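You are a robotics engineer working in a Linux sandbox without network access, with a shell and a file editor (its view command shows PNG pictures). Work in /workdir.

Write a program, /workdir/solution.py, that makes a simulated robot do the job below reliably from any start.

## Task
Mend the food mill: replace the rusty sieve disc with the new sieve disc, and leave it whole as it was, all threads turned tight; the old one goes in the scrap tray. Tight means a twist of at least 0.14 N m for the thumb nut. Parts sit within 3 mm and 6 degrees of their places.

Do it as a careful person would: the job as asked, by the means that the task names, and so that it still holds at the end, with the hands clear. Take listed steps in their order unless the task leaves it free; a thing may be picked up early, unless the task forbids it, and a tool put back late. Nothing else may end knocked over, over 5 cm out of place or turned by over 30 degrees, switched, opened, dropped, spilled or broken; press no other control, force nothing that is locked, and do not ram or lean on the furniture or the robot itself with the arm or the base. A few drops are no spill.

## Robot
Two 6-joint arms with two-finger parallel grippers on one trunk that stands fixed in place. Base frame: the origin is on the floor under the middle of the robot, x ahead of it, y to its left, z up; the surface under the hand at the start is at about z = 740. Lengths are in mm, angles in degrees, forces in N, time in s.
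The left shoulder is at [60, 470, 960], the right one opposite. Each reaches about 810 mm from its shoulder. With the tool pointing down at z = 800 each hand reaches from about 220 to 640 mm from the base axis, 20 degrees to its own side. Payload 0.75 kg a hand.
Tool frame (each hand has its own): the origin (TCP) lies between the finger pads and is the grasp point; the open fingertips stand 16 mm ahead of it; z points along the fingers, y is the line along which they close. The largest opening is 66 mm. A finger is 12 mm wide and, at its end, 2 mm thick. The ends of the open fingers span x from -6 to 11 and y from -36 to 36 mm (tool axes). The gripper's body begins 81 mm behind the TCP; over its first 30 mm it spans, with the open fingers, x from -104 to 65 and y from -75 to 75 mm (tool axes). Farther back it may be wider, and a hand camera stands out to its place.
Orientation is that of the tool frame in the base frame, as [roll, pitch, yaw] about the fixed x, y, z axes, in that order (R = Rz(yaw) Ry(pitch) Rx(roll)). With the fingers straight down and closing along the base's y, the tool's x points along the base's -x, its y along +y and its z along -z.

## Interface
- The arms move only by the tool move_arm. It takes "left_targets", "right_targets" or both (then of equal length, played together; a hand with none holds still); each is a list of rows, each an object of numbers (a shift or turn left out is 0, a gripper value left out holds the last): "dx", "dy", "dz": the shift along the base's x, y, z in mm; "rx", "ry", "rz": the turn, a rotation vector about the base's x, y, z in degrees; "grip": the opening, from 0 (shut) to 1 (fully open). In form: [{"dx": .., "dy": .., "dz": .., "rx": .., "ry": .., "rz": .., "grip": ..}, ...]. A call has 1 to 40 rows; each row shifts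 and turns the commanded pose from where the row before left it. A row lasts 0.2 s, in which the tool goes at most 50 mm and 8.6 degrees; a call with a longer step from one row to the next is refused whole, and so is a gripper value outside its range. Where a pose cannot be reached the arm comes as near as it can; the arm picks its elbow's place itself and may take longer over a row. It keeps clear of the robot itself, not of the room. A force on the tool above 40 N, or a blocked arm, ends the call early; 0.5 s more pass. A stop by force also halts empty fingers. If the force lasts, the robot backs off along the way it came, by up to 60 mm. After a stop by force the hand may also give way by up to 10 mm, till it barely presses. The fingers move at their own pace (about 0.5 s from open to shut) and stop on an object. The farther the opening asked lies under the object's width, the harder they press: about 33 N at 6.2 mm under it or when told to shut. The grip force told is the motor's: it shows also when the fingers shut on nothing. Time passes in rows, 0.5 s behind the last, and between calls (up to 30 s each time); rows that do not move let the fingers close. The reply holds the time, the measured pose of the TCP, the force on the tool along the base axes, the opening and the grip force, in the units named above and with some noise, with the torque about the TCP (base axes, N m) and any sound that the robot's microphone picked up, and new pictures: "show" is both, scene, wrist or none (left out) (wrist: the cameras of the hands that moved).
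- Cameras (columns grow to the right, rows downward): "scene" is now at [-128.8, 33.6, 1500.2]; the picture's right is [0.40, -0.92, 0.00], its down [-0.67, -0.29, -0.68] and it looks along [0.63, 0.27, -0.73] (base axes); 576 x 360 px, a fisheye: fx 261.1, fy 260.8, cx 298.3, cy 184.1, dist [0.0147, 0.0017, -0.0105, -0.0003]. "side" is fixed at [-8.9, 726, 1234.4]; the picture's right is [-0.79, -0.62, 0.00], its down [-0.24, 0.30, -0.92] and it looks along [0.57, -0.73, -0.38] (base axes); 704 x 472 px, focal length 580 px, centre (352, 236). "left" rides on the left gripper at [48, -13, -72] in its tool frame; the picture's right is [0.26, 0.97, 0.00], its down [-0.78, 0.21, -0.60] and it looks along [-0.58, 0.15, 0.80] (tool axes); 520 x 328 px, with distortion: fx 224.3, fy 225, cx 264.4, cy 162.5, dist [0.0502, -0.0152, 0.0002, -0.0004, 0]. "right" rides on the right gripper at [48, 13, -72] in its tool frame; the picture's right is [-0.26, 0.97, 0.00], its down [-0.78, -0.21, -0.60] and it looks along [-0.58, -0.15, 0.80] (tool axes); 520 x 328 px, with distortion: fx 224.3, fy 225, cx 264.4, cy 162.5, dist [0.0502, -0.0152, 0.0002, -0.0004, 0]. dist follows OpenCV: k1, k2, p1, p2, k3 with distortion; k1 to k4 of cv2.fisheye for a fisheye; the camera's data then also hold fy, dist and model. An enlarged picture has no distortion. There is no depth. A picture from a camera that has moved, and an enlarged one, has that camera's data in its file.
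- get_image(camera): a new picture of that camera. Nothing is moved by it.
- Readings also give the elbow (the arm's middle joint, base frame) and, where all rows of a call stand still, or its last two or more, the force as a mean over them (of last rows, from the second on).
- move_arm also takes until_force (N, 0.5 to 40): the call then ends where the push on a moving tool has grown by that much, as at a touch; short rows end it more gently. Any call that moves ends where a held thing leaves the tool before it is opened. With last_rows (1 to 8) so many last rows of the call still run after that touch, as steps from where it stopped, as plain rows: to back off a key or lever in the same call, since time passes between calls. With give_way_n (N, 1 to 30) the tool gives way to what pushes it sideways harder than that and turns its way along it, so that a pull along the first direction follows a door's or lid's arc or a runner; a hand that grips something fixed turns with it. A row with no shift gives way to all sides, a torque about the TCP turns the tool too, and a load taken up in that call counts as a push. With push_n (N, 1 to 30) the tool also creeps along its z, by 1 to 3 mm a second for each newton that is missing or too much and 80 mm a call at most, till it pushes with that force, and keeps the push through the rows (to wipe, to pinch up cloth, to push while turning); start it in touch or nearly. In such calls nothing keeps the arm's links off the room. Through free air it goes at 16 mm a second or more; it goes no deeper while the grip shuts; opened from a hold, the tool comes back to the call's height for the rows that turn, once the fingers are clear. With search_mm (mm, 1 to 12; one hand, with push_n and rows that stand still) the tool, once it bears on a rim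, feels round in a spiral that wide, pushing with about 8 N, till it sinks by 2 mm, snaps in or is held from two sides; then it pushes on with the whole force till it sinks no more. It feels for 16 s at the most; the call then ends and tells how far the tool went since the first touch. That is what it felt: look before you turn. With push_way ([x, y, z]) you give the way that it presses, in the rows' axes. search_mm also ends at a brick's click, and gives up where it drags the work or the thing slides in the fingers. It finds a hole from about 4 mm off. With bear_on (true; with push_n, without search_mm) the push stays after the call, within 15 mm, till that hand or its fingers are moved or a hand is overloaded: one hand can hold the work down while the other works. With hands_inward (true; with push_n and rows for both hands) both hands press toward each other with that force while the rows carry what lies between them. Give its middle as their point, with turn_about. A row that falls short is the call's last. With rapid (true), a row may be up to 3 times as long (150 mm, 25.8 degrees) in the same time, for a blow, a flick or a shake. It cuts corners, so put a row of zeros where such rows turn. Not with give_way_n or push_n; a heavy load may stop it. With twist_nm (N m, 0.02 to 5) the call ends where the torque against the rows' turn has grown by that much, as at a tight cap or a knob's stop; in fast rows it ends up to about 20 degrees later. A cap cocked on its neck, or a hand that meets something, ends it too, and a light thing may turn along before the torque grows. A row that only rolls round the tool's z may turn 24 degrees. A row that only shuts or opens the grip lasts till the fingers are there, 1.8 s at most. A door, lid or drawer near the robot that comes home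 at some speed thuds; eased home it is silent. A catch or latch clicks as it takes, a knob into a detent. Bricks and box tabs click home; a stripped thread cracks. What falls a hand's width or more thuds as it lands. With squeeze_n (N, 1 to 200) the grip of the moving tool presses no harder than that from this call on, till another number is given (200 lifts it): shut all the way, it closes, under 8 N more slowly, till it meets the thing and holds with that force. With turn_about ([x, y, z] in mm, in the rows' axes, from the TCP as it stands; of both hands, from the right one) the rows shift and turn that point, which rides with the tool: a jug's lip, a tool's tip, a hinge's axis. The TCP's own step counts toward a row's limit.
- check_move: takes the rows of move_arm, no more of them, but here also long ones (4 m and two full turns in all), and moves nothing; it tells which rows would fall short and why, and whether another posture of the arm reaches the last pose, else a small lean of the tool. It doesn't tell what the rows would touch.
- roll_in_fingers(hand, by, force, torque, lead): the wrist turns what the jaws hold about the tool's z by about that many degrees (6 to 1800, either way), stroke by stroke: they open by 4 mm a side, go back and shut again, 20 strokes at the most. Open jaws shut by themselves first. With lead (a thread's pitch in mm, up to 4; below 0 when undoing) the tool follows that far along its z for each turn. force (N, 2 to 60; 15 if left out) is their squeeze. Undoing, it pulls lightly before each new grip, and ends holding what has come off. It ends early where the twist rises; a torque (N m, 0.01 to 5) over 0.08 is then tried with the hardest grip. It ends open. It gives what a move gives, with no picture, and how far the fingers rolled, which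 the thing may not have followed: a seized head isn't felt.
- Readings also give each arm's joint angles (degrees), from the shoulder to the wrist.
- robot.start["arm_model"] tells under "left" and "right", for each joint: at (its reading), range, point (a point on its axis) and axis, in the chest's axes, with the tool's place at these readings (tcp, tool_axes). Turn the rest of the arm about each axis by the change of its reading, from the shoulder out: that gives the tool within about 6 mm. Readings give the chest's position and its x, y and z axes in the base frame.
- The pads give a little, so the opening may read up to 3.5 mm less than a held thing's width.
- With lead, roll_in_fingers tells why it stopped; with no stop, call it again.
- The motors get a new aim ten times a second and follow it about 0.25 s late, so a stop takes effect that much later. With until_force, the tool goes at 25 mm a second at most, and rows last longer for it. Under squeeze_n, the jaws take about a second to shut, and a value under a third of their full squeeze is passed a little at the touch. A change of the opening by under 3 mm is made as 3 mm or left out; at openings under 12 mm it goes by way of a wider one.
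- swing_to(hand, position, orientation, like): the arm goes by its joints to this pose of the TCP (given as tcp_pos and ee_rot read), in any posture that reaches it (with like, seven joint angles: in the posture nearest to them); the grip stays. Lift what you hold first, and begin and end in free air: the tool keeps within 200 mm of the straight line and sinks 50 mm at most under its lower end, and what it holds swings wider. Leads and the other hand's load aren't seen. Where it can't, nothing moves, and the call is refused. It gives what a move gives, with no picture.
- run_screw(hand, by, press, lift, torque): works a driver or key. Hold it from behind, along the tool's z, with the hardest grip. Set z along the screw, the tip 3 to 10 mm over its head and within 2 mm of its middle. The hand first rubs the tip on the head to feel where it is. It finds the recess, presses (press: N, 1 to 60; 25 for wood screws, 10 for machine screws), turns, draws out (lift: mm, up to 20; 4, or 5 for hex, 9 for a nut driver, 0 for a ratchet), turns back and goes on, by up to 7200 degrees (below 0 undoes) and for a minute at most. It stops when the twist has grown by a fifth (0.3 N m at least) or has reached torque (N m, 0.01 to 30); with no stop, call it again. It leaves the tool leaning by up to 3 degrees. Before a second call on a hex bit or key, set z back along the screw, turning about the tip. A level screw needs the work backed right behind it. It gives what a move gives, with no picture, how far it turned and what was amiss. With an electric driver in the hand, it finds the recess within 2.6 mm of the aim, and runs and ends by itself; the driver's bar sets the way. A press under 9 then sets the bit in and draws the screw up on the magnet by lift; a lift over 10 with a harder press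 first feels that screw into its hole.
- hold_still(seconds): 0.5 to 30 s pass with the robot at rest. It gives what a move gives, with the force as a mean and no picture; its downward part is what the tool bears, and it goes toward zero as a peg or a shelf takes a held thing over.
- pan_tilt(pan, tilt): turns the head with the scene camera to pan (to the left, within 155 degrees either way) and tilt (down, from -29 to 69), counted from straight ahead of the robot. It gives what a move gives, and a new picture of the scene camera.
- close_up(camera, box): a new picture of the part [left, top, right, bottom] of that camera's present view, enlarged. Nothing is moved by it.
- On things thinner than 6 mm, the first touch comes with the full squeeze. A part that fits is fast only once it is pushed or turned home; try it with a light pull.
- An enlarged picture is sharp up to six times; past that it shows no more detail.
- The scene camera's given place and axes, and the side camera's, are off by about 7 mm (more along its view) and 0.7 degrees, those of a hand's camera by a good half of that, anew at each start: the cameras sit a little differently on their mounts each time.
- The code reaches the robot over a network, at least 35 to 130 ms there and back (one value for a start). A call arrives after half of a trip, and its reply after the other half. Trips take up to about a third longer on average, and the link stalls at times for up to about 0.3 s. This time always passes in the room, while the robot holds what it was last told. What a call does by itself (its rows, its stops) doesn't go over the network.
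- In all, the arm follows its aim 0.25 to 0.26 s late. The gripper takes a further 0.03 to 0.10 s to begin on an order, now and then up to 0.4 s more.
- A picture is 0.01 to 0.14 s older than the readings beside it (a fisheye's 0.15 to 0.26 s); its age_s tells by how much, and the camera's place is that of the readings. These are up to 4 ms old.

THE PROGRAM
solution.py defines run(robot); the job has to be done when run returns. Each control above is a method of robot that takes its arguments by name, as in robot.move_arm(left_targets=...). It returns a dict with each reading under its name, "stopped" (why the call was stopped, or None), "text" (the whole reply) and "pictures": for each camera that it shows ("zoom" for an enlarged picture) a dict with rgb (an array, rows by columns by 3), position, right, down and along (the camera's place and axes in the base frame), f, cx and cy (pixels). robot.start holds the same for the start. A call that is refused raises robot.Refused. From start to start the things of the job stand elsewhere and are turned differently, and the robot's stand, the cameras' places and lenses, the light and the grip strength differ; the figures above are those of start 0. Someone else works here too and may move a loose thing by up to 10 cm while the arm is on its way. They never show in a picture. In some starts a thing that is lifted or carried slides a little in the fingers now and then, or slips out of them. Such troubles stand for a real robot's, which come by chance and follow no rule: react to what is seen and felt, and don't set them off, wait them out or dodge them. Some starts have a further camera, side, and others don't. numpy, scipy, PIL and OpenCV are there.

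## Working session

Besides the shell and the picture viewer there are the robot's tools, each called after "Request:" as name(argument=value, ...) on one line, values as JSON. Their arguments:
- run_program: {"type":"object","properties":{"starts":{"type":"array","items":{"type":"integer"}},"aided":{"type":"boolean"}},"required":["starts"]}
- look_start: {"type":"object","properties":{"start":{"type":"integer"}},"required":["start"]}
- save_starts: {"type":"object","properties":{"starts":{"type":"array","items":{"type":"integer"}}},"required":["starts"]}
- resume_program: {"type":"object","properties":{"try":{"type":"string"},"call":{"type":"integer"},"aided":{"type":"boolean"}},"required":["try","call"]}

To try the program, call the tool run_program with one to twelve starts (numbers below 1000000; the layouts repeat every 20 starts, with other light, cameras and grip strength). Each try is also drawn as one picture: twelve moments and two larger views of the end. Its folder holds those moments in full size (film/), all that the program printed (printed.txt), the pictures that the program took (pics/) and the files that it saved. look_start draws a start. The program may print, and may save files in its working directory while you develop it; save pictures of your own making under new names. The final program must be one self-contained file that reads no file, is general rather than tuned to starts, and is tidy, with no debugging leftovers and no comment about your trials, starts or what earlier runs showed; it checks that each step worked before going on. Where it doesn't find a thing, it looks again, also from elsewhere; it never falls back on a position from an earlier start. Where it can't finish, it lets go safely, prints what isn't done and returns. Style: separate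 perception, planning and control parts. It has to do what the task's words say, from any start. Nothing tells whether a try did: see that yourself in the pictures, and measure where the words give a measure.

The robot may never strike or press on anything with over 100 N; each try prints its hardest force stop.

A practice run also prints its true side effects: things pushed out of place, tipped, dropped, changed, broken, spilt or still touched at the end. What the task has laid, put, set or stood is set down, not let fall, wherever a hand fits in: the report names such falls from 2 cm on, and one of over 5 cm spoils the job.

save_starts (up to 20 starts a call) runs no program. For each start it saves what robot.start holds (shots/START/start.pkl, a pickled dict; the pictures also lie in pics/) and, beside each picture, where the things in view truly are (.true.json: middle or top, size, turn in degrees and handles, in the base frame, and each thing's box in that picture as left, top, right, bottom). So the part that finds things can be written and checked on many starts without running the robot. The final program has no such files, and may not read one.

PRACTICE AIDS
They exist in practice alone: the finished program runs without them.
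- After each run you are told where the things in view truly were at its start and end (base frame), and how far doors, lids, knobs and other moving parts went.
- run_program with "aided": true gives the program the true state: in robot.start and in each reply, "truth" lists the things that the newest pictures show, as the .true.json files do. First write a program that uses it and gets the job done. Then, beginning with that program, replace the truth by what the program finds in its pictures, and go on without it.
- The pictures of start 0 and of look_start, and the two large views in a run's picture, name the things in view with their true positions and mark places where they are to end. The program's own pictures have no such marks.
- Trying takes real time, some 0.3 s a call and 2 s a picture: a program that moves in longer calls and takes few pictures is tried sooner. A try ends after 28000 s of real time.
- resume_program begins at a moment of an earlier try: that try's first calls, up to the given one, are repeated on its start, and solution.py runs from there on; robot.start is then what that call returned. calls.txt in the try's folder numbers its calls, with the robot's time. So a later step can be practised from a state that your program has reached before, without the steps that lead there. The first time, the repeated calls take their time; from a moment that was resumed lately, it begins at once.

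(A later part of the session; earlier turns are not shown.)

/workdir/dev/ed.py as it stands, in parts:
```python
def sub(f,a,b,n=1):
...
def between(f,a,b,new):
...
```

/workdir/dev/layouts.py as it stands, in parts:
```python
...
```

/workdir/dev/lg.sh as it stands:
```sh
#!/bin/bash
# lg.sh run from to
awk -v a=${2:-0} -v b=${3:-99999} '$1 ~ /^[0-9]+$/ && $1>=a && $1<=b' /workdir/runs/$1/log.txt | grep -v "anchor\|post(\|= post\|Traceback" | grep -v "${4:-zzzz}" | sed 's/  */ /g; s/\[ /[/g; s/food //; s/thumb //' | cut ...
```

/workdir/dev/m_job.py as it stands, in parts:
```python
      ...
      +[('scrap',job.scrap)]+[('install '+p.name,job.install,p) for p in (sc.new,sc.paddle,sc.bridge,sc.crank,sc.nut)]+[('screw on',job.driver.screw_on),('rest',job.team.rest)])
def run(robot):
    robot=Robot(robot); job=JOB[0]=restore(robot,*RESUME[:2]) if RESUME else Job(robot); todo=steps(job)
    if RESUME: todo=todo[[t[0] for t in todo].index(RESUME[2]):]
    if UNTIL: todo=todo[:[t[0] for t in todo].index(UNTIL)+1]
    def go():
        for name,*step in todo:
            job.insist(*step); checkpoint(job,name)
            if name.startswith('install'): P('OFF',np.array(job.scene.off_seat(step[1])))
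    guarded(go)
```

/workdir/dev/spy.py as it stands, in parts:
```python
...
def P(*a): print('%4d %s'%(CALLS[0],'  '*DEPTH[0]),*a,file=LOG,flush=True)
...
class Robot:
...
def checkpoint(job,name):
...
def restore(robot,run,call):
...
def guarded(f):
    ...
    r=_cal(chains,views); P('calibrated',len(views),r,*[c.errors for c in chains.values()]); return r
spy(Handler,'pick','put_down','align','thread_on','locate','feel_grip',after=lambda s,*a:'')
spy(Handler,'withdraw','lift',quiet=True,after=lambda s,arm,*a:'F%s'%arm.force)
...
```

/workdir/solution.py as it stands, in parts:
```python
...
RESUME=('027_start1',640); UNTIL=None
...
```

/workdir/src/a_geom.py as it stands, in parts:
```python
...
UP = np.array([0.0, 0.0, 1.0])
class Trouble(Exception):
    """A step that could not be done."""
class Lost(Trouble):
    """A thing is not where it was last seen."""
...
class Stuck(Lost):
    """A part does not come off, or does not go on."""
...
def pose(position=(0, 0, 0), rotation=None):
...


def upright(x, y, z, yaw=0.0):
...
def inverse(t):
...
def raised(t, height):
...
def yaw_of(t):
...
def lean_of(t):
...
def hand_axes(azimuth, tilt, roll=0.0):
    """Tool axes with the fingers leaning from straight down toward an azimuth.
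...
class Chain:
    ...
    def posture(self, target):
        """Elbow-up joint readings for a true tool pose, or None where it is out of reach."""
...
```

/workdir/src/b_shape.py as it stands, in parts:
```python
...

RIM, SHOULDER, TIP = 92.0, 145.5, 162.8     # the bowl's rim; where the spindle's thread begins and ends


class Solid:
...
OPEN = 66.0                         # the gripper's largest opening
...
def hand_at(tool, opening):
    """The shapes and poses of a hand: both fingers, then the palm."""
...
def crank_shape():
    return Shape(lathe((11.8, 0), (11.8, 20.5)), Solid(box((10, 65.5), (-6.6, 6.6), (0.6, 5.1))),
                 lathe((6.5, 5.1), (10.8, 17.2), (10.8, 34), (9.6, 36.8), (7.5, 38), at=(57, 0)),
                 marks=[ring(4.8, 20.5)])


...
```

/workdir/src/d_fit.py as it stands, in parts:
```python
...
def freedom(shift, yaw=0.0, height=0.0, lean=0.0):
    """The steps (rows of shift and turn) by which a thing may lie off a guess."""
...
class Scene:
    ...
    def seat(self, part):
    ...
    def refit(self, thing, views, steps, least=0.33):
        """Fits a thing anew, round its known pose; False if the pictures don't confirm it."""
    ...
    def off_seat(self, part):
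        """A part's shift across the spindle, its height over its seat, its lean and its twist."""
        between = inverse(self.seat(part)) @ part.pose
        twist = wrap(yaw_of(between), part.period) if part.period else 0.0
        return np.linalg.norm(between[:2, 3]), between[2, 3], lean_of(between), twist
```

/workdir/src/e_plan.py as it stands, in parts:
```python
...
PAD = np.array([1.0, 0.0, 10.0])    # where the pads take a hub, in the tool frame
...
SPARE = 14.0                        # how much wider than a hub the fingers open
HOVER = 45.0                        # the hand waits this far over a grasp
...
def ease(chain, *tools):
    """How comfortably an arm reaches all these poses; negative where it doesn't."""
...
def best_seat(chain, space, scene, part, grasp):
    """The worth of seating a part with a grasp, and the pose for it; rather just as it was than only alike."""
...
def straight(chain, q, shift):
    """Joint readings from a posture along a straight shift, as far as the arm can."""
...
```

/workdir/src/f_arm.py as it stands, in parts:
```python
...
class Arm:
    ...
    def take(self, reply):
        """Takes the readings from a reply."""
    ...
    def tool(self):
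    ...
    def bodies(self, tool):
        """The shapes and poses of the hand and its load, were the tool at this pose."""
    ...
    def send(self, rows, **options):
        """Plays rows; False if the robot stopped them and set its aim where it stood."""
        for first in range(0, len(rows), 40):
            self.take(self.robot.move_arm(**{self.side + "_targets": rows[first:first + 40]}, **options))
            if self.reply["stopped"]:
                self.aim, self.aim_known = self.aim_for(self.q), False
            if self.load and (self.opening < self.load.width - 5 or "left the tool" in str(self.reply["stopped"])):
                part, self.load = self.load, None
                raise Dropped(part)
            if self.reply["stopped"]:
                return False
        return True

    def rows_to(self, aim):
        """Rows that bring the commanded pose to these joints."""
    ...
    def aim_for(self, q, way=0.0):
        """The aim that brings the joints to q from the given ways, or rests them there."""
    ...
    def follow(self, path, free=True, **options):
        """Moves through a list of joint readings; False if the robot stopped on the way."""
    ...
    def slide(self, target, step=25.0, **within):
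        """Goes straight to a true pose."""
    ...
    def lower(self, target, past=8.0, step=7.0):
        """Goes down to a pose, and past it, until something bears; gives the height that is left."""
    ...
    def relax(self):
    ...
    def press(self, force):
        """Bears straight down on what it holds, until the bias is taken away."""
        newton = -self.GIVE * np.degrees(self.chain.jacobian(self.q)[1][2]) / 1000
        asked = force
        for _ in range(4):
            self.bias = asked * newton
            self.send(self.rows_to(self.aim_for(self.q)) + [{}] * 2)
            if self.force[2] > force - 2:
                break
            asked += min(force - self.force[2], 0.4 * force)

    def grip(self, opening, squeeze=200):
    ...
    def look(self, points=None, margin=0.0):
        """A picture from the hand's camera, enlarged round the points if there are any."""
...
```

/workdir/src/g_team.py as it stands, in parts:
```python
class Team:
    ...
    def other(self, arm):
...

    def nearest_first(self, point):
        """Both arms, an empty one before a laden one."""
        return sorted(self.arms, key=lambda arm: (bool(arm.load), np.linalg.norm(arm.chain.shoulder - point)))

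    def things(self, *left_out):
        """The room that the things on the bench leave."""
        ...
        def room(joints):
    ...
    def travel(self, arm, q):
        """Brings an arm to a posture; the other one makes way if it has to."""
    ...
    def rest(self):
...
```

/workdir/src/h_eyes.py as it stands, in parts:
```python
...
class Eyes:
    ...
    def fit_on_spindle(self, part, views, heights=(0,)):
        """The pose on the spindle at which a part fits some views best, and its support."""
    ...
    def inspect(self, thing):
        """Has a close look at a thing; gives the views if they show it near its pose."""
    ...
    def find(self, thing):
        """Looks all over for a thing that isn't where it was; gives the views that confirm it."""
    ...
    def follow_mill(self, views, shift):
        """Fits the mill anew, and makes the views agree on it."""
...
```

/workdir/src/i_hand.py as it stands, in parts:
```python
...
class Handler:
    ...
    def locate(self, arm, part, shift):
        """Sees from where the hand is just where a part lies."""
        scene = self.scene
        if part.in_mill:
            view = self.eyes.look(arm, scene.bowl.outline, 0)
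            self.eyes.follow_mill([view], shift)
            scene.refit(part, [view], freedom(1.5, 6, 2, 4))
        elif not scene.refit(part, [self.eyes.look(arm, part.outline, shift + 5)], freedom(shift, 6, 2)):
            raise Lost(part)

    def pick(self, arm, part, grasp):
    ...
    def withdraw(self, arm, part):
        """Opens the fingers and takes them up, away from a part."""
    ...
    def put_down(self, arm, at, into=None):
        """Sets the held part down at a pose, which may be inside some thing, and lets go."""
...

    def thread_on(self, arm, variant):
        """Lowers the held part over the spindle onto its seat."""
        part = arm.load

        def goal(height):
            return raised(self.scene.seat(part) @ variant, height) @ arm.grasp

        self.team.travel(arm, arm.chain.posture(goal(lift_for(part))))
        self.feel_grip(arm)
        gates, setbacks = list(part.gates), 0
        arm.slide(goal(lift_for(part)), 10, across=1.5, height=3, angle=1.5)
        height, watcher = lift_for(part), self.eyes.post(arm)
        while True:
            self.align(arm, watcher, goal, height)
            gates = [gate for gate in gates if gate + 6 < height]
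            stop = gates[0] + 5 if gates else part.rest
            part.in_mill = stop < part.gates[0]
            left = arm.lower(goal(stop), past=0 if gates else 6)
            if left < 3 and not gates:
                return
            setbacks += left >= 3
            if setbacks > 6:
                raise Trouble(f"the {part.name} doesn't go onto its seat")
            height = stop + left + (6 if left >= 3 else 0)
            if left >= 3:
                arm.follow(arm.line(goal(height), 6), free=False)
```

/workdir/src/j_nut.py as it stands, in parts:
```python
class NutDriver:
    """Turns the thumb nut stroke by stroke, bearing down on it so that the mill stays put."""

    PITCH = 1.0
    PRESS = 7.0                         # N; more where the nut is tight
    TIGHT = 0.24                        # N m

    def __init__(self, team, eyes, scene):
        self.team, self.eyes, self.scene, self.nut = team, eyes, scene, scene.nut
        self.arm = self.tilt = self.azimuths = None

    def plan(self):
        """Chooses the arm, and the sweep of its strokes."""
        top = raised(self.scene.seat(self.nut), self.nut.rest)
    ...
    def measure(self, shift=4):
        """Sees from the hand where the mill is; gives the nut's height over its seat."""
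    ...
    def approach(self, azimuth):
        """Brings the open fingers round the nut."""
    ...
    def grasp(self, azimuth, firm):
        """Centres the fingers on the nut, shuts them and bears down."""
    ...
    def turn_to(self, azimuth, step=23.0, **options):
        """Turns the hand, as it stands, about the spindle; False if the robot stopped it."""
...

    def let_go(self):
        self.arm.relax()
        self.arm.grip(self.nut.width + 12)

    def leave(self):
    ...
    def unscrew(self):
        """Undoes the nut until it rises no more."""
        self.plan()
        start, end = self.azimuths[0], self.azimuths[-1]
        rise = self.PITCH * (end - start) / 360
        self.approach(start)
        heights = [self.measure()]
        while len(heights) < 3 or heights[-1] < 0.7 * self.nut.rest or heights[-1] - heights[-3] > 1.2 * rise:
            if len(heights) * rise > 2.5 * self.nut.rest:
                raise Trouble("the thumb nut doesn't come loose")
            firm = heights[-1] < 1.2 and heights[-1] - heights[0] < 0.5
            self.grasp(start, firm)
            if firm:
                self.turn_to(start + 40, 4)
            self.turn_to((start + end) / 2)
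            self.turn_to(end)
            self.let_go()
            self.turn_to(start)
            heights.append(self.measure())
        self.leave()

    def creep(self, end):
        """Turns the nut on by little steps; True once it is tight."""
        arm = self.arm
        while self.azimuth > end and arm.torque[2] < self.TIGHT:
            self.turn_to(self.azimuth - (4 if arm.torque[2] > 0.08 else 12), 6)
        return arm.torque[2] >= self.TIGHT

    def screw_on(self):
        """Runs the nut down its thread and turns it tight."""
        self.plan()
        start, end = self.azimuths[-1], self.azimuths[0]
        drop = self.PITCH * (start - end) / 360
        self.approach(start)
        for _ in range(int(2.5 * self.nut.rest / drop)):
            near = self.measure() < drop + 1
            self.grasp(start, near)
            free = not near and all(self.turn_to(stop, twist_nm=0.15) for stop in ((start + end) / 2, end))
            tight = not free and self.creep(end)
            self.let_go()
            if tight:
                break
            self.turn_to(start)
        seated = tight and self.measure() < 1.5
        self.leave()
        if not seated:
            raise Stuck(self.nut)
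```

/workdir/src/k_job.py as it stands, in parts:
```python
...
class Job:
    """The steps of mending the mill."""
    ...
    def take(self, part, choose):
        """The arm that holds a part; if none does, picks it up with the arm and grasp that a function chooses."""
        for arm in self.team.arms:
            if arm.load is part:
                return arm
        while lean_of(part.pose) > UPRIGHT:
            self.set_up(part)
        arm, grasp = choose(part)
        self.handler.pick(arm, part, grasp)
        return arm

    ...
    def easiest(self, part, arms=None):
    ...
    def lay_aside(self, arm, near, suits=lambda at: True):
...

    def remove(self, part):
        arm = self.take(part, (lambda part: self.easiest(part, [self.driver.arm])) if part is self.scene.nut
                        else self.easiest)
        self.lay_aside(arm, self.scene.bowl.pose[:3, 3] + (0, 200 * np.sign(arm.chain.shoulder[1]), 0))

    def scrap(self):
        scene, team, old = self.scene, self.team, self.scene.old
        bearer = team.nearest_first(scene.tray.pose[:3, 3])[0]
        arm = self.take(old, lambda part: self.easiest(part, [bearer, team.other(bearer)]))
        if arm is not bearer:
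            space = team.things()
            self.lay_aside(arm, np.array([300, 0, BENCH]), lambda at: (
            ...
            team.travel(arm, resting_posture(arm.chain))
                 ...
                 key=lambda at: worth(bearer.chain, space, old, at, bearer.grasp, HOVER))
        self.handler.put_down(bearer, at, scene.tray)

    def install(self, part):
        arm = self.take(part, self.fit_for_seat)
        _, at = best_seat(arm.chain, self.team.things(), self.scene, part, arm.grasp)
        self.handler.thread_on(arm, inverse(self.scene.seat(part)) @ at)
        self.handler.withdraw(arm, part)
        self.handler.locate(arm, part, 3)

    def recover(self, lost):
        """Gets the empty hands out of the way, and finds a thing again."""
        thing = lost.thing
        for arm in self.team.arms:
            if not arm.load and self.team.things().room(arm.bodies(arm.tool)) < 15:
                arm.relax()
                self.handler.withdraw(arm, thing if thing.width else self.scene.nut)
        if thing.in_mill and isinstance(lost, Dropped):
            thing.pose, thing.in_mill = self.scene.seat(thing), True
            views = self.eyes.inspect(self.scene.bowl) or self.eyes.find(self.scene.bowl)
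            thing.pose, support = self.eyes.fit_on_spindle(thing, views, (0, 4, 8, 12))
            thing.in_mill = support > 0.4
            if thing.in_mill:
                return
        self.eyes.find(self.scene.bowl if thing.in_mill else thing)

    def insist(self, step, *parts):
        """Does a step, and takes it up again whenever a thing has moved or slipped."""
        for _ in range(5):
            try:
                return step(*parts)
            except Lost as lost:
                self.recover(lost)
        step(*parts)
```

```bash
cd /workdir; W=170 dev/lg.sh 031_start1 640 820 'refit' | head -150; cat dev/t_plan.py
```

```text
 643 screw_on()
 643 approach(210)
 646 measure(8) -> 6.29 T: bowl [381, 5, 821] y-121.0 t0; crank [327, -42, 883] y-161.0 t3; nut [354, -32, 900] y105.0 t0
 647 grip(right, 41.90) -> 40.80 F[-1.6 -2.6 -1.6]
 648 settle(right, <364.1 -40.9 926.8 y30.0 l180.0>) -> 0.76 [0.22 0.46 1.38 0.31 -0.16 0.68]
 650 settle(right, <364.1 -40.9 911.8 y30.0 l180.0>) -> 0.72 [-0.28 -0.06 0.01 0.5 -0.24 0.46]
 651 measure() -> 6.20 T: bowl [381, 5, 821] y-121.0 t0; crank [327, -42, 883] y-161.0 t3; nut [354, -32, 900] y105.0 t0
 655 settle(right, <364.1 -41.0 911.7 y30.0 l180.0>) -> 0.65 [-0.09 -0.31 -0.48 0.01 -0.02 0. ]
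 656 grip(right, 0, 30) -> 28.00 F[-0.2 0.5 0.2]
 658 press(right, 7.00) -> None F[1.3 0.4 7.5]
 659 turn_to(55.00) -> True az55.2 F[0.6 1.9 9.5] Tz0.04
 660 turn_to(-100) -> True az-99.8 F[3.8 4.4 7.4] Tz0.06
 662 grip(right, 41.90) -> 42.00 F[-0.6 -0.9 0. ]
 663 turn_to(210) -> True az210.1 F[0.6 0.6 -0.7] Tz-0.02
 664 measure() -> 5.27 T: bowl [382, 4, 821] y-121.0 t0; crank [327, -42, 883] y-161.0 t3; nut [354, -33, 899] y155.0 t0
 670 settle(right, <364.4 -41.6 910.8 y30.0 l180.0>) -> 0.70 [-0.07 -0.09 -0.84 -0.16 0.09 0.08]
 671 grip(right, 0, 30) -> 28.80 F[0.8 -0.4 0.9]
 673 press(right, 7.00) -> None F[2.9 2.5 9.8]
 674 turn_to(55.00) -> True az55.1 F[0.3 1.4 7.3] Tz0.02
 675 turn_to(-100) -> True az-99.8 F[4.5 5.1 9.8] Tz0.05
 677 grip(right, 41.90) -> 41.60 F[0.3 -0.9 -1.7]
 678 turn_to(210) -> True az209.9 F[-1.6 -1.9 -1.4] Tz-0.02
 679 measure() -> 4.32 T: bowl [383, 3, 821] y-122.0 t0; crank [328, -43, 883] y-162.0 t3; nut [355, -34, 898] y-154.0 t0
 679 settle(right, <364.4 -42.5 909.8 y30.0 l180.0>) -> 0.85 [-0. -0.06 -1.03 0.02 0.32 0.07]
 680 grip(right, 0, 30) -> 28.80 F[-1.4 -0.3 -0.5]
 681 press(right, 7.00) -> None F[2.2 2.6 7.3]
 682 turn_to(55.00) -> True az55.3 F[2.4 0.7 8.2] Tz0.06
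 683 turn_to(-100) -> True az-99.8 F[4.1 5.8 8. ] Tz0.02
 685 grip(right, 41.90) -> 41.60 F[-1.6 -2.8 -1.9]
 686 turn_to(210) -> True az210.1 F[2.3 2.2 -0.2] Tz0.00
 687 measure() -> 3.60 T: bowl [383, 2, 821] y-122.0 t0; crank [328, -44, 883] y-162.0 t3; nut [355, -35, 897] y-103.0 t0
 690 settle(right, <364.6 -43.6 909.1 y30.0 l180.0>) -> 0.91 [0.39 -0.23 -0.32 -0.08 0.06 -0.04]
 691 grip(right, 0, 30) -> 28.00 F[-1.8 -3. -0.1]
 693 press(right, 7.00) -> None F[2.7 5.3 12.1]
 694 turn_to(55.00) -> True az55.2 F[2.2 1.5 7.7] Tz0.06
 695 turn_to(-100) -> True az-99.8 F[4.3 3.8 7.7] Tz0.06
 697 grip(right, 41.90) -> 42.00 F[0.2 0. -0.7]
 698 turn_to(210) -> True az209.8 F[-0.6 -1.9 -1.5] Tz-0.04
 699 measure() -> 2.88 T: bowl [383, 2, 821] y-123.0 t0; crank [327, -44, 883] y-162.0 t3; nut [355, -35, 896] y-53.0 t0
 702 settle(right, <364.6 -44.0 908.4 y30.0 l180.0>) -> 0.97 [0.48 -0.07 -0.03 -0.19 0.2 0.18]
 703 grip(right, 0, 30) -> 28.80 F[0.4 1.1 -0.7]
 704 press(right, 7.00) -> None F[2.5 3.2 7.3]
 705 turn_to(55.00) -> True az55.4 F[0.5 0.3 4.7] Tz0.04
 706 turn_to(-100) -> True az-99.9 F[-0.4 -1.7 2.5] Tz0.04
 708 grip(right, 41.90) -> 41.60 F[-0.3 0.8 -0.4]
 709 turn_to(210) -> True az210.2 F[-1. -1.7 -0.9] Tz0.01
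 710 measure() -> 1.77 T: bowl [384, 0, 821] y-124.0 t0; crank [328, -45, 883] y-163.0 t3; nut [355, -37, 896] y-2.0 t0
 713 settle(right, <364.7 -44.9 907.3 y30.0 l180.0>) -> 0.71 [-0.11 0.34 -0.77 -0.11 0.16 -0.1 ]
 714 grip(right, 0, 30) -> 28.80 F[0.3 0.2 0.6]
 715 press(right, 12.00) -> None F[4.1 7. 15.9]
 722 az 140.1 lag -0.50 F [2.8 3.4 11.1] T [-0.04 0.07 0.02] z 907.45 bowl y-124.0 t0 crank y-162.0 t4 nut y-72.0 t0
 729 az 70.2 lag -0.69 F [4.9 6.9 15.4] T [-0.12 0.01 0.07] z 907.11 bowl y-124.0 t0 crank y-162.0 t4 nut y-143.0 t0
 731 az 58.8 lag -0.61 F [2.9 3.6 14.1] T [-0.18 -0.07 0.05] z 906.84 bowl y-124.0 t0 crank y-162.0 t4 nut y-154.0 t0
 736 az 12.9 lag -0.51 F [5.6 6.4 14.9] T [-0.29 -0.08 0.02] z 906.26 bowl y-124.0 t0 crank y-162.0 t4 nut y159.0 t0
 738 az 1.6 lag -0.60 F [4.1 6.7 14. ] T [-0.31 -0.05 0.06] z 906.07 bowl y-124.0 t0 crank y-162.0 t4 nut y148.0 t0
 749 grip(right, 41.90) -> 42.00 F[-0.4 -1.6 -1. ]
 750 turn_to(210) -> True az210.2 F[1.4 2.1 0. ] Tz0.00
 751 measure() -> 1.11 T: bowl [384, -1, 821] y-124.0 t0; crank [328, -47, 883] y-161.0 t4; nut [355, -37, 895] y41.0 t0
 753 settle(right, <364.4 -45.7 906.6 y30.0 l180.0>) -> 0.54 [-0.12 -0.24 -0.21 -0.14 0.18 -0.11]
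 754 grip(right, 0, 30) -> 28.00 F[-0.1 -0.1 0.3]
 755 press(right, 12.00) -> None F[2.2 4.3 12.4]
 780 az -72.2 lag -0.24 F [2.7 3.6 9.6] T [-0.12 0.25 0.15] z 903.91 bowl y-124.0 t0 crank y-159.0 t4 nut y123.0 t1
 782 az -75.9 lag -0.16 F [2.9 3.4 8.4] T [-0.1 0.2 0.16] z 903.85 bowl y-124.0 t0 crank y-159.0 t4 nut y119.0 t0
 784 az -79.3 lag -0.41 F [3.4 4.9 11.3] T [-0.25 0.3 0.15] z 903.74 bowl y-124.0 t0 crank y-159.0 t3 nut y116.0 t0
 786 az -82.6 lag -0.58 F [4.4 6. 13.1] T [-0.19 0.29 0.23] z 903.18 bowl y-125.0 t0 crank y-160.0 t3 nut y113.0 t0
 788 az -85.8 lag -0.62 F [4.6 8. 12.3] T [-0.18 0.28 0.22] z 903.13 bowl y-125.0 t0 crank y-160.0 t3 nut y110.0 t0
 790 az -89.1 lag -0.58 F [4.1 5.9 12.2] T [-0.14 0.34 0.23] z 902.99 bowl y-125.0 t0 crank y-161.0 t3 nut y107.0 t0
 792 az -91.9 lag -1.02 F [2.2 3.2 10.7] T [-0.05 0.22 0.26] z 902.95 bowl y-125.0 t0 crank y-161.0 t3 nut y104.0 t0
 794 az -94.9 lag -0.90 F [3.2 6.2 12.1] T [-0.07 0.31 0.24] z 902.78 bowl y-125.0 t0 crank y-161.0 t3 nut y101.0 t0
 796 az -97.6 lag -1.12 F [3.6 5.9 10.9] T [-0.1 0.26 0.36] z 902.65 bowl y-125.0 t0 crank y-161.0 t3 nut y99.0 t0
 798 az -100.0 lag -1.36 F [1.9 5.1 10.1] T [-0.02 0.24 0.39] z 902.40 bowl y-125.0 t0 crank y-161.0 t3 nut y99.0 t0
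 800 grip(right, 41.90) -> 41.20 F[2.1 3.8 0.8]
 801 turn_to(210) -> True az210.1 F[0.1 -1.4 -1. ] Tz0.00
 802 measure() -> 0.23 T: bowl [385, -4, 821] y-125.0 t0; crank [328, -49, 883] y-161.0 t3; nut [355, -40, 894] y99.0 t0
 806 settle(right, <365.0 -48.5 905.7 y30.0 l180.0>) -> 0.98 [0.11 0.48 -0.03 -0.08 0.27 0.17]
 807 grip(right, 0, 30) -> 28.00 F[-1. -0.5 -0.4]
 808 press(right, 12.00) -> None F[4.4 7.3 15.6]
 810 az 199.8 lag -2.11 F [1.1 2. 11.7] T [-0.06 0.05 0.57] z 905.00 bowl y-125.0 t0 crank y-161.0 t3 nut y99.0 t0
 812 az 198.6 lag -2.69 F [3.7 4.7 13. ] T [-0.16 0.02 0.67] z 904.92 bowl y-125.0 t0 crank y-161.0 t3 nut y99.0 t0
 814 az 197.6 lag -3.00 F [4.1 3.7 12.8] T [-0.16 0. 0.69] z 904.90 bowl y-125.0 t0 crank y-162.0 t3 nut y98.0 t0
 816 az 196.3 lag -2.70 F [4.9 5.9 14.8] T [-0.13 0.03 0.62] z 904.89 bowl y-126.0 t0 crank y-162.0 t3 nut y98.0 t0
 818 az 194.9 lag -2.71 F [5.9 6.6 15. ] T [-0.16 0.09 0.65] z 904.89 bowl y-126.0 t0 crank y-162.0 t3 nut y98.0 t0
 820 az 193.6 lag -2.71 F [3.9 6.3 12.9] T [-0.24 0. 0.6 ] z 904.90 bowl y-126.0 t0 crank y-162.0 t3 nut y98.0 t0
from layouts import *
import sys
def scene_of(s):
    T=things(s); sc=Scene(); b=T['mill bridge']
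    sc.bowl.pose=upright(*b['centre'][:2],740,b['yaw']); sc.crank.yaw_in_mill=-40
    for p in sc.parts:
        if p is not sc.new: p.in_mill=True; p.pose=sc.seat(p)
    sc.new.pose=upright(*T['sieve disc']['centre'][:2],740); sc.tray.pose=upright(*T['scrap tray']['top'][:2],740,T['scrap tray']['yaw'])
    l=T.get('leaflet',dict(centre=[734,-20],yaw=-90)); sc.leaflet.pose=upright(*l['centre'][:2],740,l['yaw'])
    st=start(s); return sc,Chain(st,'right'),Chain(st,'left')
if __name__=='__main__':
  sc=Scene()
  for p in sc.parts: print(p.name,[(round(lean_of(r)),round(r[2,3],1)) for r in rests_of(p)])
  for s in eval(sys.argv[1]):
    sc,R,L=scene_of(s); t=time.time(); c=sc.bowl.pose[:3,3]
    print(s,c[:2],'strokes',[(a,len(b)) for a,b in (stroke_range(ch,raised(sc.nut.pose,6)) for ch in(R,L))],'%.1fs'%(time.time()-t),end=' ')
    vp=viewpoints(L,Space(sc.placed()),c+140*UP,310,(20,28)); print('watch',len(vp),max(v[0] for v in vp).round(1))
    for p in (sc.nut,sc.crank,sc.bridge,sc.paddle,sc.old):
        t=time.time(); sp=Space(sc.placed(p)); o=grasps_for(R,sp,p,p.pose,lift_for(p))
        if not o: print('   NO GRASP',p.name); p.pose=None; continue
        v,g=o[0]; az=azimuth_of((p.pose@g)[:3,2]); t1=time.time()
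        if p is sc.old: at=next((a for a in places_for(R,sc,sp,p,g,np.array([330,0,0])) if np.linalg.norm((a[:3,3]-L.shoulder)[:2])<640 and grasps_for(L,sp,p,a,HOVER)),None)
        else: at=next(places_for(R,sc,sp,p,g,c+[0,-200,0]),None)
        print('   %s n%d worth %.0f az %.0f ->'%(p.name[:6],len(o),v,az),None if at is None else at[:2,3],'%.1f %.1f'%(t1-t,time.time()-t1),end=';'); p.pose=at; p.in_mill=False
    sp=Space(sc.placed(sc.new,sc.old)); o=grasps_for(R,sp,sc.new,sc.new.pose,HOVER); print(' new',len(o),o and '%.0f'%o[0][0],'tray',[('%.0f'%x[0]) for x in grasps_for(L,sp,sc.old,raised(sc.tray.pose,4),HOVER)[:1]])
```

```bash
cd /workdir/dev; cp -r ../src /tmp/src_bak2; cat > /tmp/e1.py <<'EOF'
from ed import *
sub('f_arm.py','''            if self.reply["stopped"]:
                self.aim, self.aim_known = self.aim_for(self.q), False
''','''            if self.reply["stopped"]:
                self.bias = np.zeros(6)
                self.aim, self.aim_known = self.aim_for(self.q), False
''')
sub('f_arm.py','''            self.send(self.rows_to(self.aim_for(self.q)) + [{}] * 2)
            if self.force[2] > force - 2:
                break
''','''            if not self.send(self.rows_to(self.aim_for(self.q)) + [{}] * 2) or self.force[2] > force - 2:
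                break
''')
sub('j_nut.py','TIGHT = 0.24 ','TIGHT = 0.28 ')
sub('j_nut.py','''            if firm:
                self.turn_to(start + 40, 4)
            self.turn_to((start + end) / 2)
            self.turn_to(end)
            self.let_go()
''','''            if not firm or self.turn_to(start + 40, 4):
                self.stroke(end)
            self.let_go()
''')
sub('j_nut.py','''    def let_go(self):
''','''    def stroke(self, end, **options):
        """Turns the nut briskly; False if the robot stopped it."""
        return self.turn_to((self.azimuth + end) / 2, **options) and self.turn_to(end, **options)

    def let_go(self):
''')
between('j_nut.py','    def creep(self, end):',None,'''    def creep(self, end):
        """Turns the nut on by little steps, while the fingers stay in place on it; True once it is tight."""
        arm, lowest, twists = self.arm, self.arm.tool[2, 3] - 4, [0.0]
        while self.azimuth > end and arm.tool[2, 3] > lowest and len(twists) < 60:
            if not self.turn_to(self.azimuth - (2 if twists[-1] > self.TIGHT else 4 if twists[-1] > 0.1 else 12), 6):
                break
            twists.append(arm.torque[2])
            if min(twists[-2:]) > self.TIGHT:
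                return True
        return False

    def screw_on(self):
        """Runs the nut down its thread and turns it tight."""
        self.plan()
        start, end = self.azimuths[-1], self.azimuths[0]
        drop = self.PITCH * (start - end) / 360
        self.approach(start)
        careful = tight = False
        for _ in range(int(2.5 * self.nut.rest / drop)):
            careful |= self.measure() < drop + 0.8
            self.grasp(start, careful)
            if careful:
                tight = self.creep(end)
            else:
                careful = not self.stroke(end, twist_nm=0.15)
            self.let_go()
            if tight:
                break
            self.turn_to(start)
        seated = tight and self.measure() < 1.5
        self.leave()
        if not seated:
            raise Stuck(self.nut)
''')
sub('d_fit.py','''        return np.linalg.norm(between[:2, 3]), between[2, 3], lean_of(between), twist''','''        return np.linalg.norm(between[:2, 3]), between[2, 3], lean_of(between), twist

    def seated(self, part):
        """Whether a part lies as it should when it has been put on the spindle."""
        shift, height, lean, twist = self.off_seat(part)
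        return part.in_mill and shift < 4 and height < part.rest + 2.5 and lean < 6 and abs(twist) < 4''')
sub('i_hand.py','''        """Sees from where the hand is just where a part lies."""
        scene = self.scene
        if part.in_mill:
            view = self.eyes.look(arm, scene.bowl.outline, 0)
            self.eyes.follow_mill([view], shift)
            scene.refit(part, [view], freedom(1.5, 6, 2, 4))
        elif not scene.refit(part, [self.eyes.look(arm, part.outline, shift + 5)], freedom(shift, 6, 2)):
            raise Lost(part)
''','''        """Sees from where the hand is just where a part lies."""
        if part.in_mill:
            view, steps = self.eyes.look(arm, self.scene.bowl.outline, 0), freedom(1.5, 8, 3, 4)
            self.eyes.follow_mill([view], shift)
        else:
            view, steps = self.eyes.look(arm, part.outline, shift + 5), freedom(shift, 6, 2)
        if not self.scene.refit(part, [view], steps, least=0.25 if part.in_mill else 0.33):
            raise Lost(part)
''')
open('../src/i_hand.py','a').write('''
    def swing_crank(self, twist):
        """Turns the crank back by a twist, or some of it: the fingers shut gently round where its knob belongs."""
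        scene, crank = self.scene, self.scene.crank
        goal = scene.seat(crank) @ upright(0, 0, 0, twist - np.clip(twist, -14, 14))
        space = self.team.things(crank)
        for arm in self.team.nearest_first(goal[:3, 3]):
            tools = [goal @ pose(KNOB, hand_axes(azimuth, tilt)) @ pose(-PAD)
                     for azimuth in (0, 180) for tilt in (0, 15, -15, 30)]
            tools = [tool for tool in tools
                     if ease(arm.chain, tool, raised(tool, 35)) > 0 and space.room(hand_at(tool, OPEN)) > 3]
            if tools:
                arm.focus = PAD
                self.team.travel(arm, arm.chain.posture(raised(tools[0], 35)))
                arm.grip(OPEN)
                arm.slide(tools[0], 8, across=0.6, height=3, angle=1.5)
                arm.grip(KNOB_WIDTH, 3)
                arm.grip(KNOB_WIDTH + SPARE)
                arm.follow(straight(arm.chain, arm.q, 35 * UP))
                return
        raise Trouble("the crank's knob is out of reach")
''')
sub('b_shape.py','''RIM, SHOULDER, TIP = 92.0, 145.5, 162.8     # the bowl's rim; where the spindle's thread begins and ends
''','''RIM, SHOULDER, TIP = 92.0, 145.5, 162.8     # the bowl's rim; where the spindle's thread begins and ends
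KNOB, KNOB_WIDTH = (57, 0, 28), 21.6        # the crank's knob, in the crank's frame
''')
sub('b_shape.py','at=(57, 0)),','at=KNOB[:2]),')
between('k_job.py','    def remove(self, part):','    def scrap(self):','''    def remove(self, part, arms=None):
        arm = self.take(part, lambda part: self.easiest(part, arms))
        self.lay_aside(arm, self.scene.bowl.pose[:3, 3] + (0, 200 * np.sign(arm.chain.shoulder[1]), 0))

    def unfasten(self):
        if self.scene.nut.in_mill:
            self.driver.unscrew()
        self.remove(self.scene.nut, [self.driver.arm, self.team.other(self.driver.arm)])

''')
between('k_job.py','        self.handler.put_down(bearer, at, scene.tray)',None,'''        self.handler.put_down(bearer, at, scene.tray)
        self.handler.locate(bearer, old, 5)

    def install(self, part):
        if part.in_mill and not self.team.holder(part) and self.scene.seated(part):
            return
        arm = self.take(part, self.fit_for_seat)
        _, at = best_seat(arm.chain, self.team.things(), self.scene, part, arm.grasp)
        part.yaw_in_mill = yaw_of(inverse(self.scene.bowl.pose) @ at)
        self.handler.thread_on(arm)
        self.handler.withdraw(arm, part)
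        self.handler.locate(arm, part, 3)
        if not self.scene.seated(part):
            raise Stuck(part)

    def fasten(self):
        self.install(self.scene.nut)
        try:
            self.driver.screw_on()
        except Stuck:
            self.insist(self.unfasten)
            raise

    def finish(self):
        """Looks the mill over. A crank that the nut has dragged along is turned back, and the nut tried again."""
        scene, turned = self.scene, False
        for _ in range(15):
            views = self.eyes.inspect(scene.bowl) or self.eyes.find(scene.bowl)
            scene.crank.pose, _ = self.eyes.fit_on_spindle(scene.crank, views)
            twist = scene.off_seat(scene.crank)[3]
            if abs(twist) > 3:
                self.handler.swing_crank(twist)
            elif turned:
                self.driver.screw_on()
            else:
                break
            turned = abs(twist) > 3
        for part in (scene.bridge, scene.crank, scene.nut):
            if not (scene.refit(part, views, freedom(1.5, 6, 3, 4), least=0.25) and scene.seated(part)):
                raise Trouble(f"the {part.name} doesn't sit right")

    def clear_hands(self):
        """Takes the empty hands away from whatever they are near."""
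        for arm in self.team.arms:
            if not arm.load and self.team.things().room(arm.bodies(arm.tool)) < 15:
                arm.relax()
                arm.grip(min(max(arm.opening + SPARE, 40), OPEN) if arm.opening < 35 else arm.opening)
                arm.follow(straight(arm.chain, arm.q, HOVER * UP))

    def recover(self, thing):
        """Finds a thing again: on the spindle, if it was there, or anywhere."""
        self.clear_hands()
        if thing.in_mill:
            thing.pose = self.scene.seat(thing)
            views = self.eyes.inspect(self.scene.bowl) or self.eyes.find(self.scene.bowl)
            thing.pose, support = self.eyes.fit_on_spindle(thing, views, (0, 4, 8, 12))
            thing.in_mill = support > 0.4
        if not thing.in_mill:
            self.eyes.find(thing)

    def insist(self, step, *parts):
        """Does a step, and takes it up again whenever a thing has moved or slipped."""
        for _ in range(5):
            try:
                return step(*parts)
            except Lost as lost:
                self.recover(lost.thing)
        step(*parts)

    def steps(self):
        """What has to be done, in its order: (words, function, arguments)."""
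        scene = self.scene
        return [("find the things", self.eyes.survey),
                ("take off the thumb nut", self.unfasten),
                *[(f"take out the {part.name}", self.remove, part)
                  for part in (scene.crank, scene.bridge, scene.paddle)],
                ("put the rusty disc in the scrap tray", self.scrap),
                *[(f"put in the {part.name}", self.install, part)
                  for part in (scene.new, scene.paddle, scene.bridge, scene.crank)],
                ("screw the thumb nut on tight", self.fasten),
                ("check the mill", self.finish),
                ("clear the hands", self.team.rest)]

    def abandon(self):
        """Sets down what the hands hold, and takes them away."""
        self.clear_hands()
        for arm in self.team.arms:
            if arm.load and arm.load.in_mill:
                arm.lower(raised(arm.tool, -self.scene.off_seat(arm.load)[1]), past=0)
                self.handler.withdraw(arm, arm.load)
            elif arm.load:
                self.lay_aside(arm, arm.tool[:3, 3])
        self.team.rest()
''')
sub('k_job.py','''        for arm in self.team.arms:
            if arm.load is part:
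                return arm
        while''','''        if self.team.holder(part):
            return self.team.holder(part)
        while''')
sub('g_team.py','''    def nearest_first''','''    def holder(self, part):
        return next((arm for arm in self.arms if arm.load is part), None)

    def nearest_first''')
sub('i_hand.py','def thread_on(self, arm, variant):','def thread_on(self, arm):')
sub('i_hand.py','self.scene.seat(part) @ variant, height','self.scene.seat(part), height')
open('../src/l_run.py','w').write('''

def run(robot):
    job = Job(robot)
    todo = job.steps()
    try:
        while todo:
            job.insist(*todo[0][1:])
            todo.pop(0)
    except (Trouble, robot.Refused) as trouble:
        print(f"Stopped: {trouble}. Not done: {'; '.join(step[0] for step in todo)}.")
        try:
            job.abandon()
        except (Trouble, robot.Refused) as further:
            print(f"The hands could not be cleared: {further}.")
''')
open('m_job.py','w').write('''def run(robot):
    robot=Robot(robot); job=JOB[0]=restore(robot,*RESUME[:2]) if RESUME else Job(robot); todo=job.steps()
    if RESUME: todo=todo[[RESUME[2] in t[0] for t in todo].index(True):]
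    if UNTIL: todo=todo[:[UNTIL in t[0] for t in todo].index(True)+1]
    def go():
        for name,*step in todo:
            try: job.insist(*step)
            except (Trouble,robot.Refused) as e:
                print('FAILED',name,e); P('FAILED',name,e); checkpoint(job,'failed'); P(traceback.format_exc()); return job.abandon()
            checkpoint(job,name)
            if name.startswith('put in'): P('OFF',np.array(job.scene.off_seat(step[1])))
        print('DONE')
    guarded(go)
''')
EOF
cp /tmp/e1.py e1.py; python e1.py; rm e1.py
sed -i "s/spy(Handler,'pick',/spy(Handler,'swing_crank','pick',/; s/spy(Job,\"recover\",\"set_up\")/spy(Job,'recover','set_up','finish','abandon')/" spy.py
cd ..; dev/mk.sh m_job; grep -n "paddle\|crank" runs/027_start1/*.txt | grep -v log.txt | tail -8 | cut -c1-400
```

```text
(no output)
```

Request:
run_program(starts=[2,3,4,5,6,7,8,9], aided=true)

```text
start 2: the program ran to its end; ended at 1392 s after 760 calls; force stops 0; side effects: none; picture: runs/032_start2/film.png
truly, at the start (base frame, mm): food mill bowl middle [430.0, -99.0, 821.0], turned -128.0 degrees; sieve disc middle [538.0, -382.0, 753.0], turned 34.0 degrees; mill paddle middle [391.0, -142.0, 821.0], turned -128.0 degrees; mill bridge middle [398.0, -133.0, 843.0], turned -128.0 degrees; mill crank middle [370.0, -139.0, 883.0], turned -168.0 degrees; thumb nut middle [398.0, -133.0, 894.0], turned -128.0 degrees; rusty sieve disc middle [398.0, -133.0, 786.0], turned -128.0 degrees; scrap tray top [525.0, 245.0, 744.0], turned -90.0 degrees; scrap tray middle [525.0, 245.0, 752.0], turned -90.0 degrees
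truly, at the end (base frame, mm): food mill bowl middle [427.0, -101.0, 821.0], turned -128.0 degrees; sieve disc middle [394.0, -134.0, 786.0], turned -147.0 degrees; mill paddle middle [388.0, -143.0, 821.0], turned -128.0 degrees; mill bridge middle [396.0, -134.0, 843.0], turned -128.0 degrees; mill crank middle [367.0, -141.0, 883.0], turned -167.0 degrees; thumb nut middle [395.0, -135.0, 894.0], turned -110.0 degrees; rusty sieve disc middle [526.0, 244.0, 757.0], turned -46.0 degrees; scrap tray top [525.0, 245.0, 744.0], turned -90.0 degrees; scrap tray middle [525.0, 245.0, 752.0], turned -90.0 degrees
DONE

start 3: the program ran to its end; ended at 1717 s after 914 calls; force stops 0; side effects: none; picture: runs/032_start3/film.png
truly, at the start (base frame, mm): food mill bowl middle [392.0, -95.0, 821.0], turned -116.0 degrees; sieve disc middle [369.0, -344.0, 753.0], turned -85.0 degrees; mill paddle middle [363.0, -145.0, 821.0], turned -116.0 degrees; mill bridge middle [368.0, -135.0, 843.0], turned -116.0 degrees; mill crank middle [342.0, -147.0, 883.0], turned -156.0 degrees; thumb nut middle [368.0, -135.0, 894.0], turned -116.0 degrees; rusty sieve disc middle [368.0, -135.0, 786.0], turned -116.0 degrees; scrap tray top [525.0, 195.0, 744.0], turned -90.0 degrees; scrap tray middle [525.0, 195.0, 752.0], turned -90.0 degrees; leaflet middle [687.0, -173.0, 873.0], turned -91.0 degrees
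truly, at the end (base frame, mm): food mill bowl middle [383.0, -107.0, 821.0], turned -117.0 degrees; sieve disc middle [358.0, -146.0, 786.0], turned -72.0 degrees; mill paddle middle [354.0, -157.0, 821.0], turned -114.0 degrees; mill bridge middle [358.0, -147.0, 843.0], turned -117.0 degrees; mill crank middle [333.0, -157.0, 883.0], turned -157.0 degrees; thumb nut middle [359.0, -146.0, 894.0], turned -67.0 degrees; rusty sieve disc middle [528.0, 194.0, 757.0], turned -148.0 degrees; scrap tray top [525.0, 195.0, 744.0], turned -90.0 degrees; scrap tray middle [525.0, 195.0, 752.0], turned -90.0 degrees
DONE

start 4: the program ran to its end; ended at 465 s after 214 calls; force stops 0; side effects: none; picture: runs/032_start4/film.png
truly, at the start (base frame, mm): food mill bowl middle [365.0, 0.0, 821.0], turned -65.0 degrees; sieve disc middle [476.0, -279.0, 753.0], turned -96.0 degrees; mill paddle middle [386.0, -54.0, 821.0], turned -65.0 degrees; mill bridge middle [381.0, -43.0, 843.0], turned -65.0 degrees; mill crank middle [374.0, -71.0, 883.0], turned -105.0 degrees; thumb nut middle [381.0, -43.0, 894.0], turned -65.0 degrees; rusty sieve disc middle [381.0, -43.0, 786.0], turned -65.0 degrees; scrap tray top [425.0, 295.0, 744.0], turned -90.0 degrees; scrap tray middle [425.0, 295.0, 752.0], turned -90.0 degrees
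truly, at the end (base frame, mm): food mill bowl middle [365.0, 0.0, 821.0], turned -65.0 degrees; sieve disc middle [476.0, -279.0, 753.0], turned -96.0 degrees; mill paddle middle [388.0, -52.0, 821.0], turned -51.0 degrees; mill bridge middle [381.0, -44.0, 843.0], turned -65.0 degrees; mill crank middle [349.0, -68.0, 815.0], turned -1.0 degrees; thumb nut middle [374.0, -212.0, 748.0], turned -154.0 degrees; rusty sieve disc middle [381.0, -44.0, 786.0], turned -65.0 degrees; scrap tray top [425.0, 295.0, 744.0], turned -90.0 degrees; scrap tray middle [425.0, 295.0, 752.0], turned -90.0 degrees
FAILED take out the crank the crank has fallen so that it can't be taken

start 5: the program ran to its end; ended at 1519 s after 811 calls; force stops 0; side effects: none; picture: runs/032_start5/film.png
truly, at the start (base frame, mm): food mill bowl middle [439.0, -57.0, 821.0], turned -83.0 degrees; sieve disc middle [463.0, -291.0, 753.0], turned 3.0 degrees; mill paddle middle [442.0, -115.0, 821.0], turned -83.0 degrees; mill bridge middle [440.0, -103.0, 843.0], turned -83.0 degrees; mill crank middle [425.0, -127.0, 883.0], turned -123.0 degrees; thumb nut middle [440.0, -103.0, 894.0], turned -83.0 degrees; rusty sieve disc middle [440.0, -103.0, 786.0], turned -83.0 degrees; scrap tray top [575.0, 245.0, 744.0], turned -90.0 degrees; scrap tray middle [575.0, 245.0, 752.0], turned -90.0 degrees
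truly, at the end (base frame, mm): food mill bowl middle [436.0, -61.0, 821.0], turned -84.0 degrees; sieve disc middle [438.0, -108.0, 786.0], turned -108.0 degrees; mill paddle middle [439.0, -119.0, 821.0], turned -85.0 degrees; mill bridge middle [437.0, -107.0, 843.0], turned -84.0 degrees; mill crank middle [421.0, -132.0, 883.0], turned -124.0 degrees; thumb nut middle [437.0, -108.0, 894.0], turned -30.0 degrees; rusty sieve disc middle [577.0, 243.0, 757.0], turned 25.0 degrees; scrap tray top [575.0, 245.0, 744.0], turned -90.0 degrees; scrap tray middle [575.0, 245.0, 752.0], turned -90.0 degrees
DONE

start 6: the program ran to its end; ended at 1543 s after 839 calls; force stops 0; side effects: none; picture: runs/032_start6/film.png
truly, at the start (base frame, mm): food mill bowl middle [354.0, -102.0, 821.0], turned -61.0 degrees; sieve disc middle [320.0, -451.0, 753.0], turned -137.0 degrees; mill paddle middle [379.0, -155.0, 821.0], turned -61.0 degrees; mill bridge middle [373.0, -145.0, 843.0], turned -61.0 degrees; mill crank middle [368.0, -173.0, 883.0], turned -101.0 degrees; thumb nut middle [373.0, -145.0, 894.0], turned -61.0 degrees; rusty sieve disc middle [373.0, -145.0, 786.0], turned -61.0 degrees; scrap tray top [425.0, 195.0, 744.0], turned -90.0 degrees; scrap tray middle [425.0, 195.0, 752.0], turned -90.0 degrees
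truly, at the end (base frame, mm): food mill bowl middle [353.0, -106.0, 821.0], turned -63.0 degrees; sieve disc middle [371.0, -149.0, 786.0], turned 107.0 degrees; mill paddle middle [377.0, -159.0, 821.0], turned -63.0 degrees; mill bridge middle [371.0, -149.0, 843.0], turned -63.0 degrees; mill crank middle [364.0, -177.0, 883.0], turned -103.0 degrees; thumb nut middle [371.0, -149.0, 894.0], turned 147.0 degrees; rusty sieve disc middle [428.0, 193.0, 757.0], turned -30.0 degrees; scrap tray top [425.0, 195.0, 744.0], turned -90.0 degrees; scrap tray middle [425.0, 195.0, 752.0], turned -90.0 degrees
DONE

start 7: the program ran to its end; ended at 1335 s after 726 calls; force stops 0; side effects: none; picture: runs/032_start7/film.png
truly, at the start (base frame, mm): food mill bowl middle [381.0, -92.0, 821.0], turned -103.0 degrees; sieve disc middle [393.0, -417.0, 753.0], turned -165.0 degrees; mill paddle middle [365.0, -148.0, 821.0], turned -103.0 degrees; mill bridge middle [367.0, -136.0, 843.0], turned -103.0 degrees; mill crank middle [345.0, -154.0, 883.0], turned -142.0 degrees; thumb nut middle [367.0, -136.0, 894.0], turned -103.0 degrees; rusty sieve disc middle [367.0, -136.0, 786.0], turned -103.0 degrees; scrap tray top [425.0, 195.0, 744.0], turned -90.0 degrees; scrap tray middle [425.0, 195.0, 752.0], turned -90.0 degrees; leaflet middle [690.0, -67.0, 873.0], turned -90.0 degrees
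truly, at the end (base frame, mm): food mill bowl middle [383.0, -102.0, 821.0], turned -107.0 degrees; sieve disc middle [366.0, -145.0, 786.0], turned 172.0 degrees; mill paddle middle [363.0, -157.0, 821.0], turned -105.0 degrees; mill bridge middle [365.0, -146.0, 843.0], turned -107.0 degrees; mill crank middle [343.0, -162.0, 883.0], turned -144.0 degrees; thumb nut middle [365.0, -145.0, 894.0], turned -28.0 degrees; rusty sieve disc middle [425.0, 192.0, 757.0], turned 174.0 degrees; scrap tray top [425.0, 195.0, 744.0], turned -90.0 degrees; scrap tray middle [425.0, 195.0, 752.0], turned -90.0 degrees
DONE

start 8: the program ran to its end; ended at 1531 s after 824 calls; force stops 0; side effects: none; picture: runs/032_start8/film.png
truly, at the start (base frame, mm): food mill bowl middle [366.0, -112.0, 821.0], turned -82.0 degrees; sieve disc middle [295.0, -369.0, 753.0], turned -27.0 degrees; mill paddle middle [370.0, -170.0, 821.0], turned -82.0 degrees; mill bridge middle [368.0, -158.0, 843.0], turned -82.0 degrees; mill crank middle [353.0, -183.0, 883.0], turned -122.0 degrees; thumb nut middle [368.0, -158.0, 894.0], turned -82.0 degrees; rusty sieve disc middle [368.0, -158.0, 786.0], turned -82.0 degrees; scrap tray top [475.0, 195.0, 744.0], turned -90.0 degrees; scrap tray middle [475.0, 195.0, 752.0], turned -90.0 degrees
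truly, at the end (base frame, mm): food mill bowl middle [365.0, -115.0, 821.0], turned -83.0 degrees; sieve disc middle [368.0, -162.0, 786.0], turned -11.0 degrees; mill paddle middle [369.0, -173.0, 821.0], turned -83.0 degrees; mill bridge middle [367.0, -162.0, 843.0], turned -83.0 degrees; mill crank middle [352.0, -186.0, 883.0], turned -123.0 degrees; thumb nut middle [367.0, -162.0, 894.0], turned -9.0 degrees; rusty sieve disc middle [476.0, 195.0, 757.0], turned 55.0 degrees; scrap tray top [475.0, 195.0, 744.0], turned -90.0 degrees; scrap tray middle [475.0, 195.0, 752.0], turned -90.0 degrees
DONE

start 9: the program ran to its end; ended at 197 s after 70 calls; force stops 0; side effects: none; picture: runs/032_start9/film.png
truly, at the start (base frame, mm): food mill bowl middle [413.0, 56.0, 821.0], turned -91.0 degrees; sieve disc middle [423.0, -216.0, 753.0], turned 178.0 degrees; mill paddle middle [408.0, -2.0, 821.0], turned -91.0 degrees; mill bridge middle [408.0, 9.0, 843.0], turned -91.0 degrees; mill crank middle [390.0, -12.0, 883.0], turned -131.0 degrees; thumb nut middle [408.0, 9.0, 894.0], turned -91.0 degrees; rusty sieve disc middle [408.0, 9.0, 786.0], turned -91.0 degrees; scrap tray top [425.0, 295.0, 744.0], turned -90.0 degrees; scrap tray middle [425.0, 295.0, 752.0], turned -90.0 degrees; leaflet middle [664.0, 68.0, 873.0], turned -85.0 degrees
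truly, at the end (base frame, mm): food mill bowl middle [413.0, 56.0, 821.0], turned -91.0 degrees; sieve disc middle [423.0, -216.0, 753.0], turned 178.0 degrees; mill paddle middle [408.0, -2.0, 821.0], turned -91.0 degrees; mill bridge middle [408.0, 9.0, 843.0], turned -91.0 degrees; mill crank middle [390.0, -12.0, 883.0], turned -131.0 degrees; thumb nut middle [408.0, 9.0, 894.0], turned -91.0 degrees; rusty sieve disc middle [408.0, 9.0, 786.0], turned -91.0 degrees; scrap tray top [425.0, 295.0, 744.0], turned -90.0 degrees; scrap tray middle [425.0, 295.0, 752.0], turned -90.0 degrees
FAILED take off the thumb nut the left arm can't reach its goal
```

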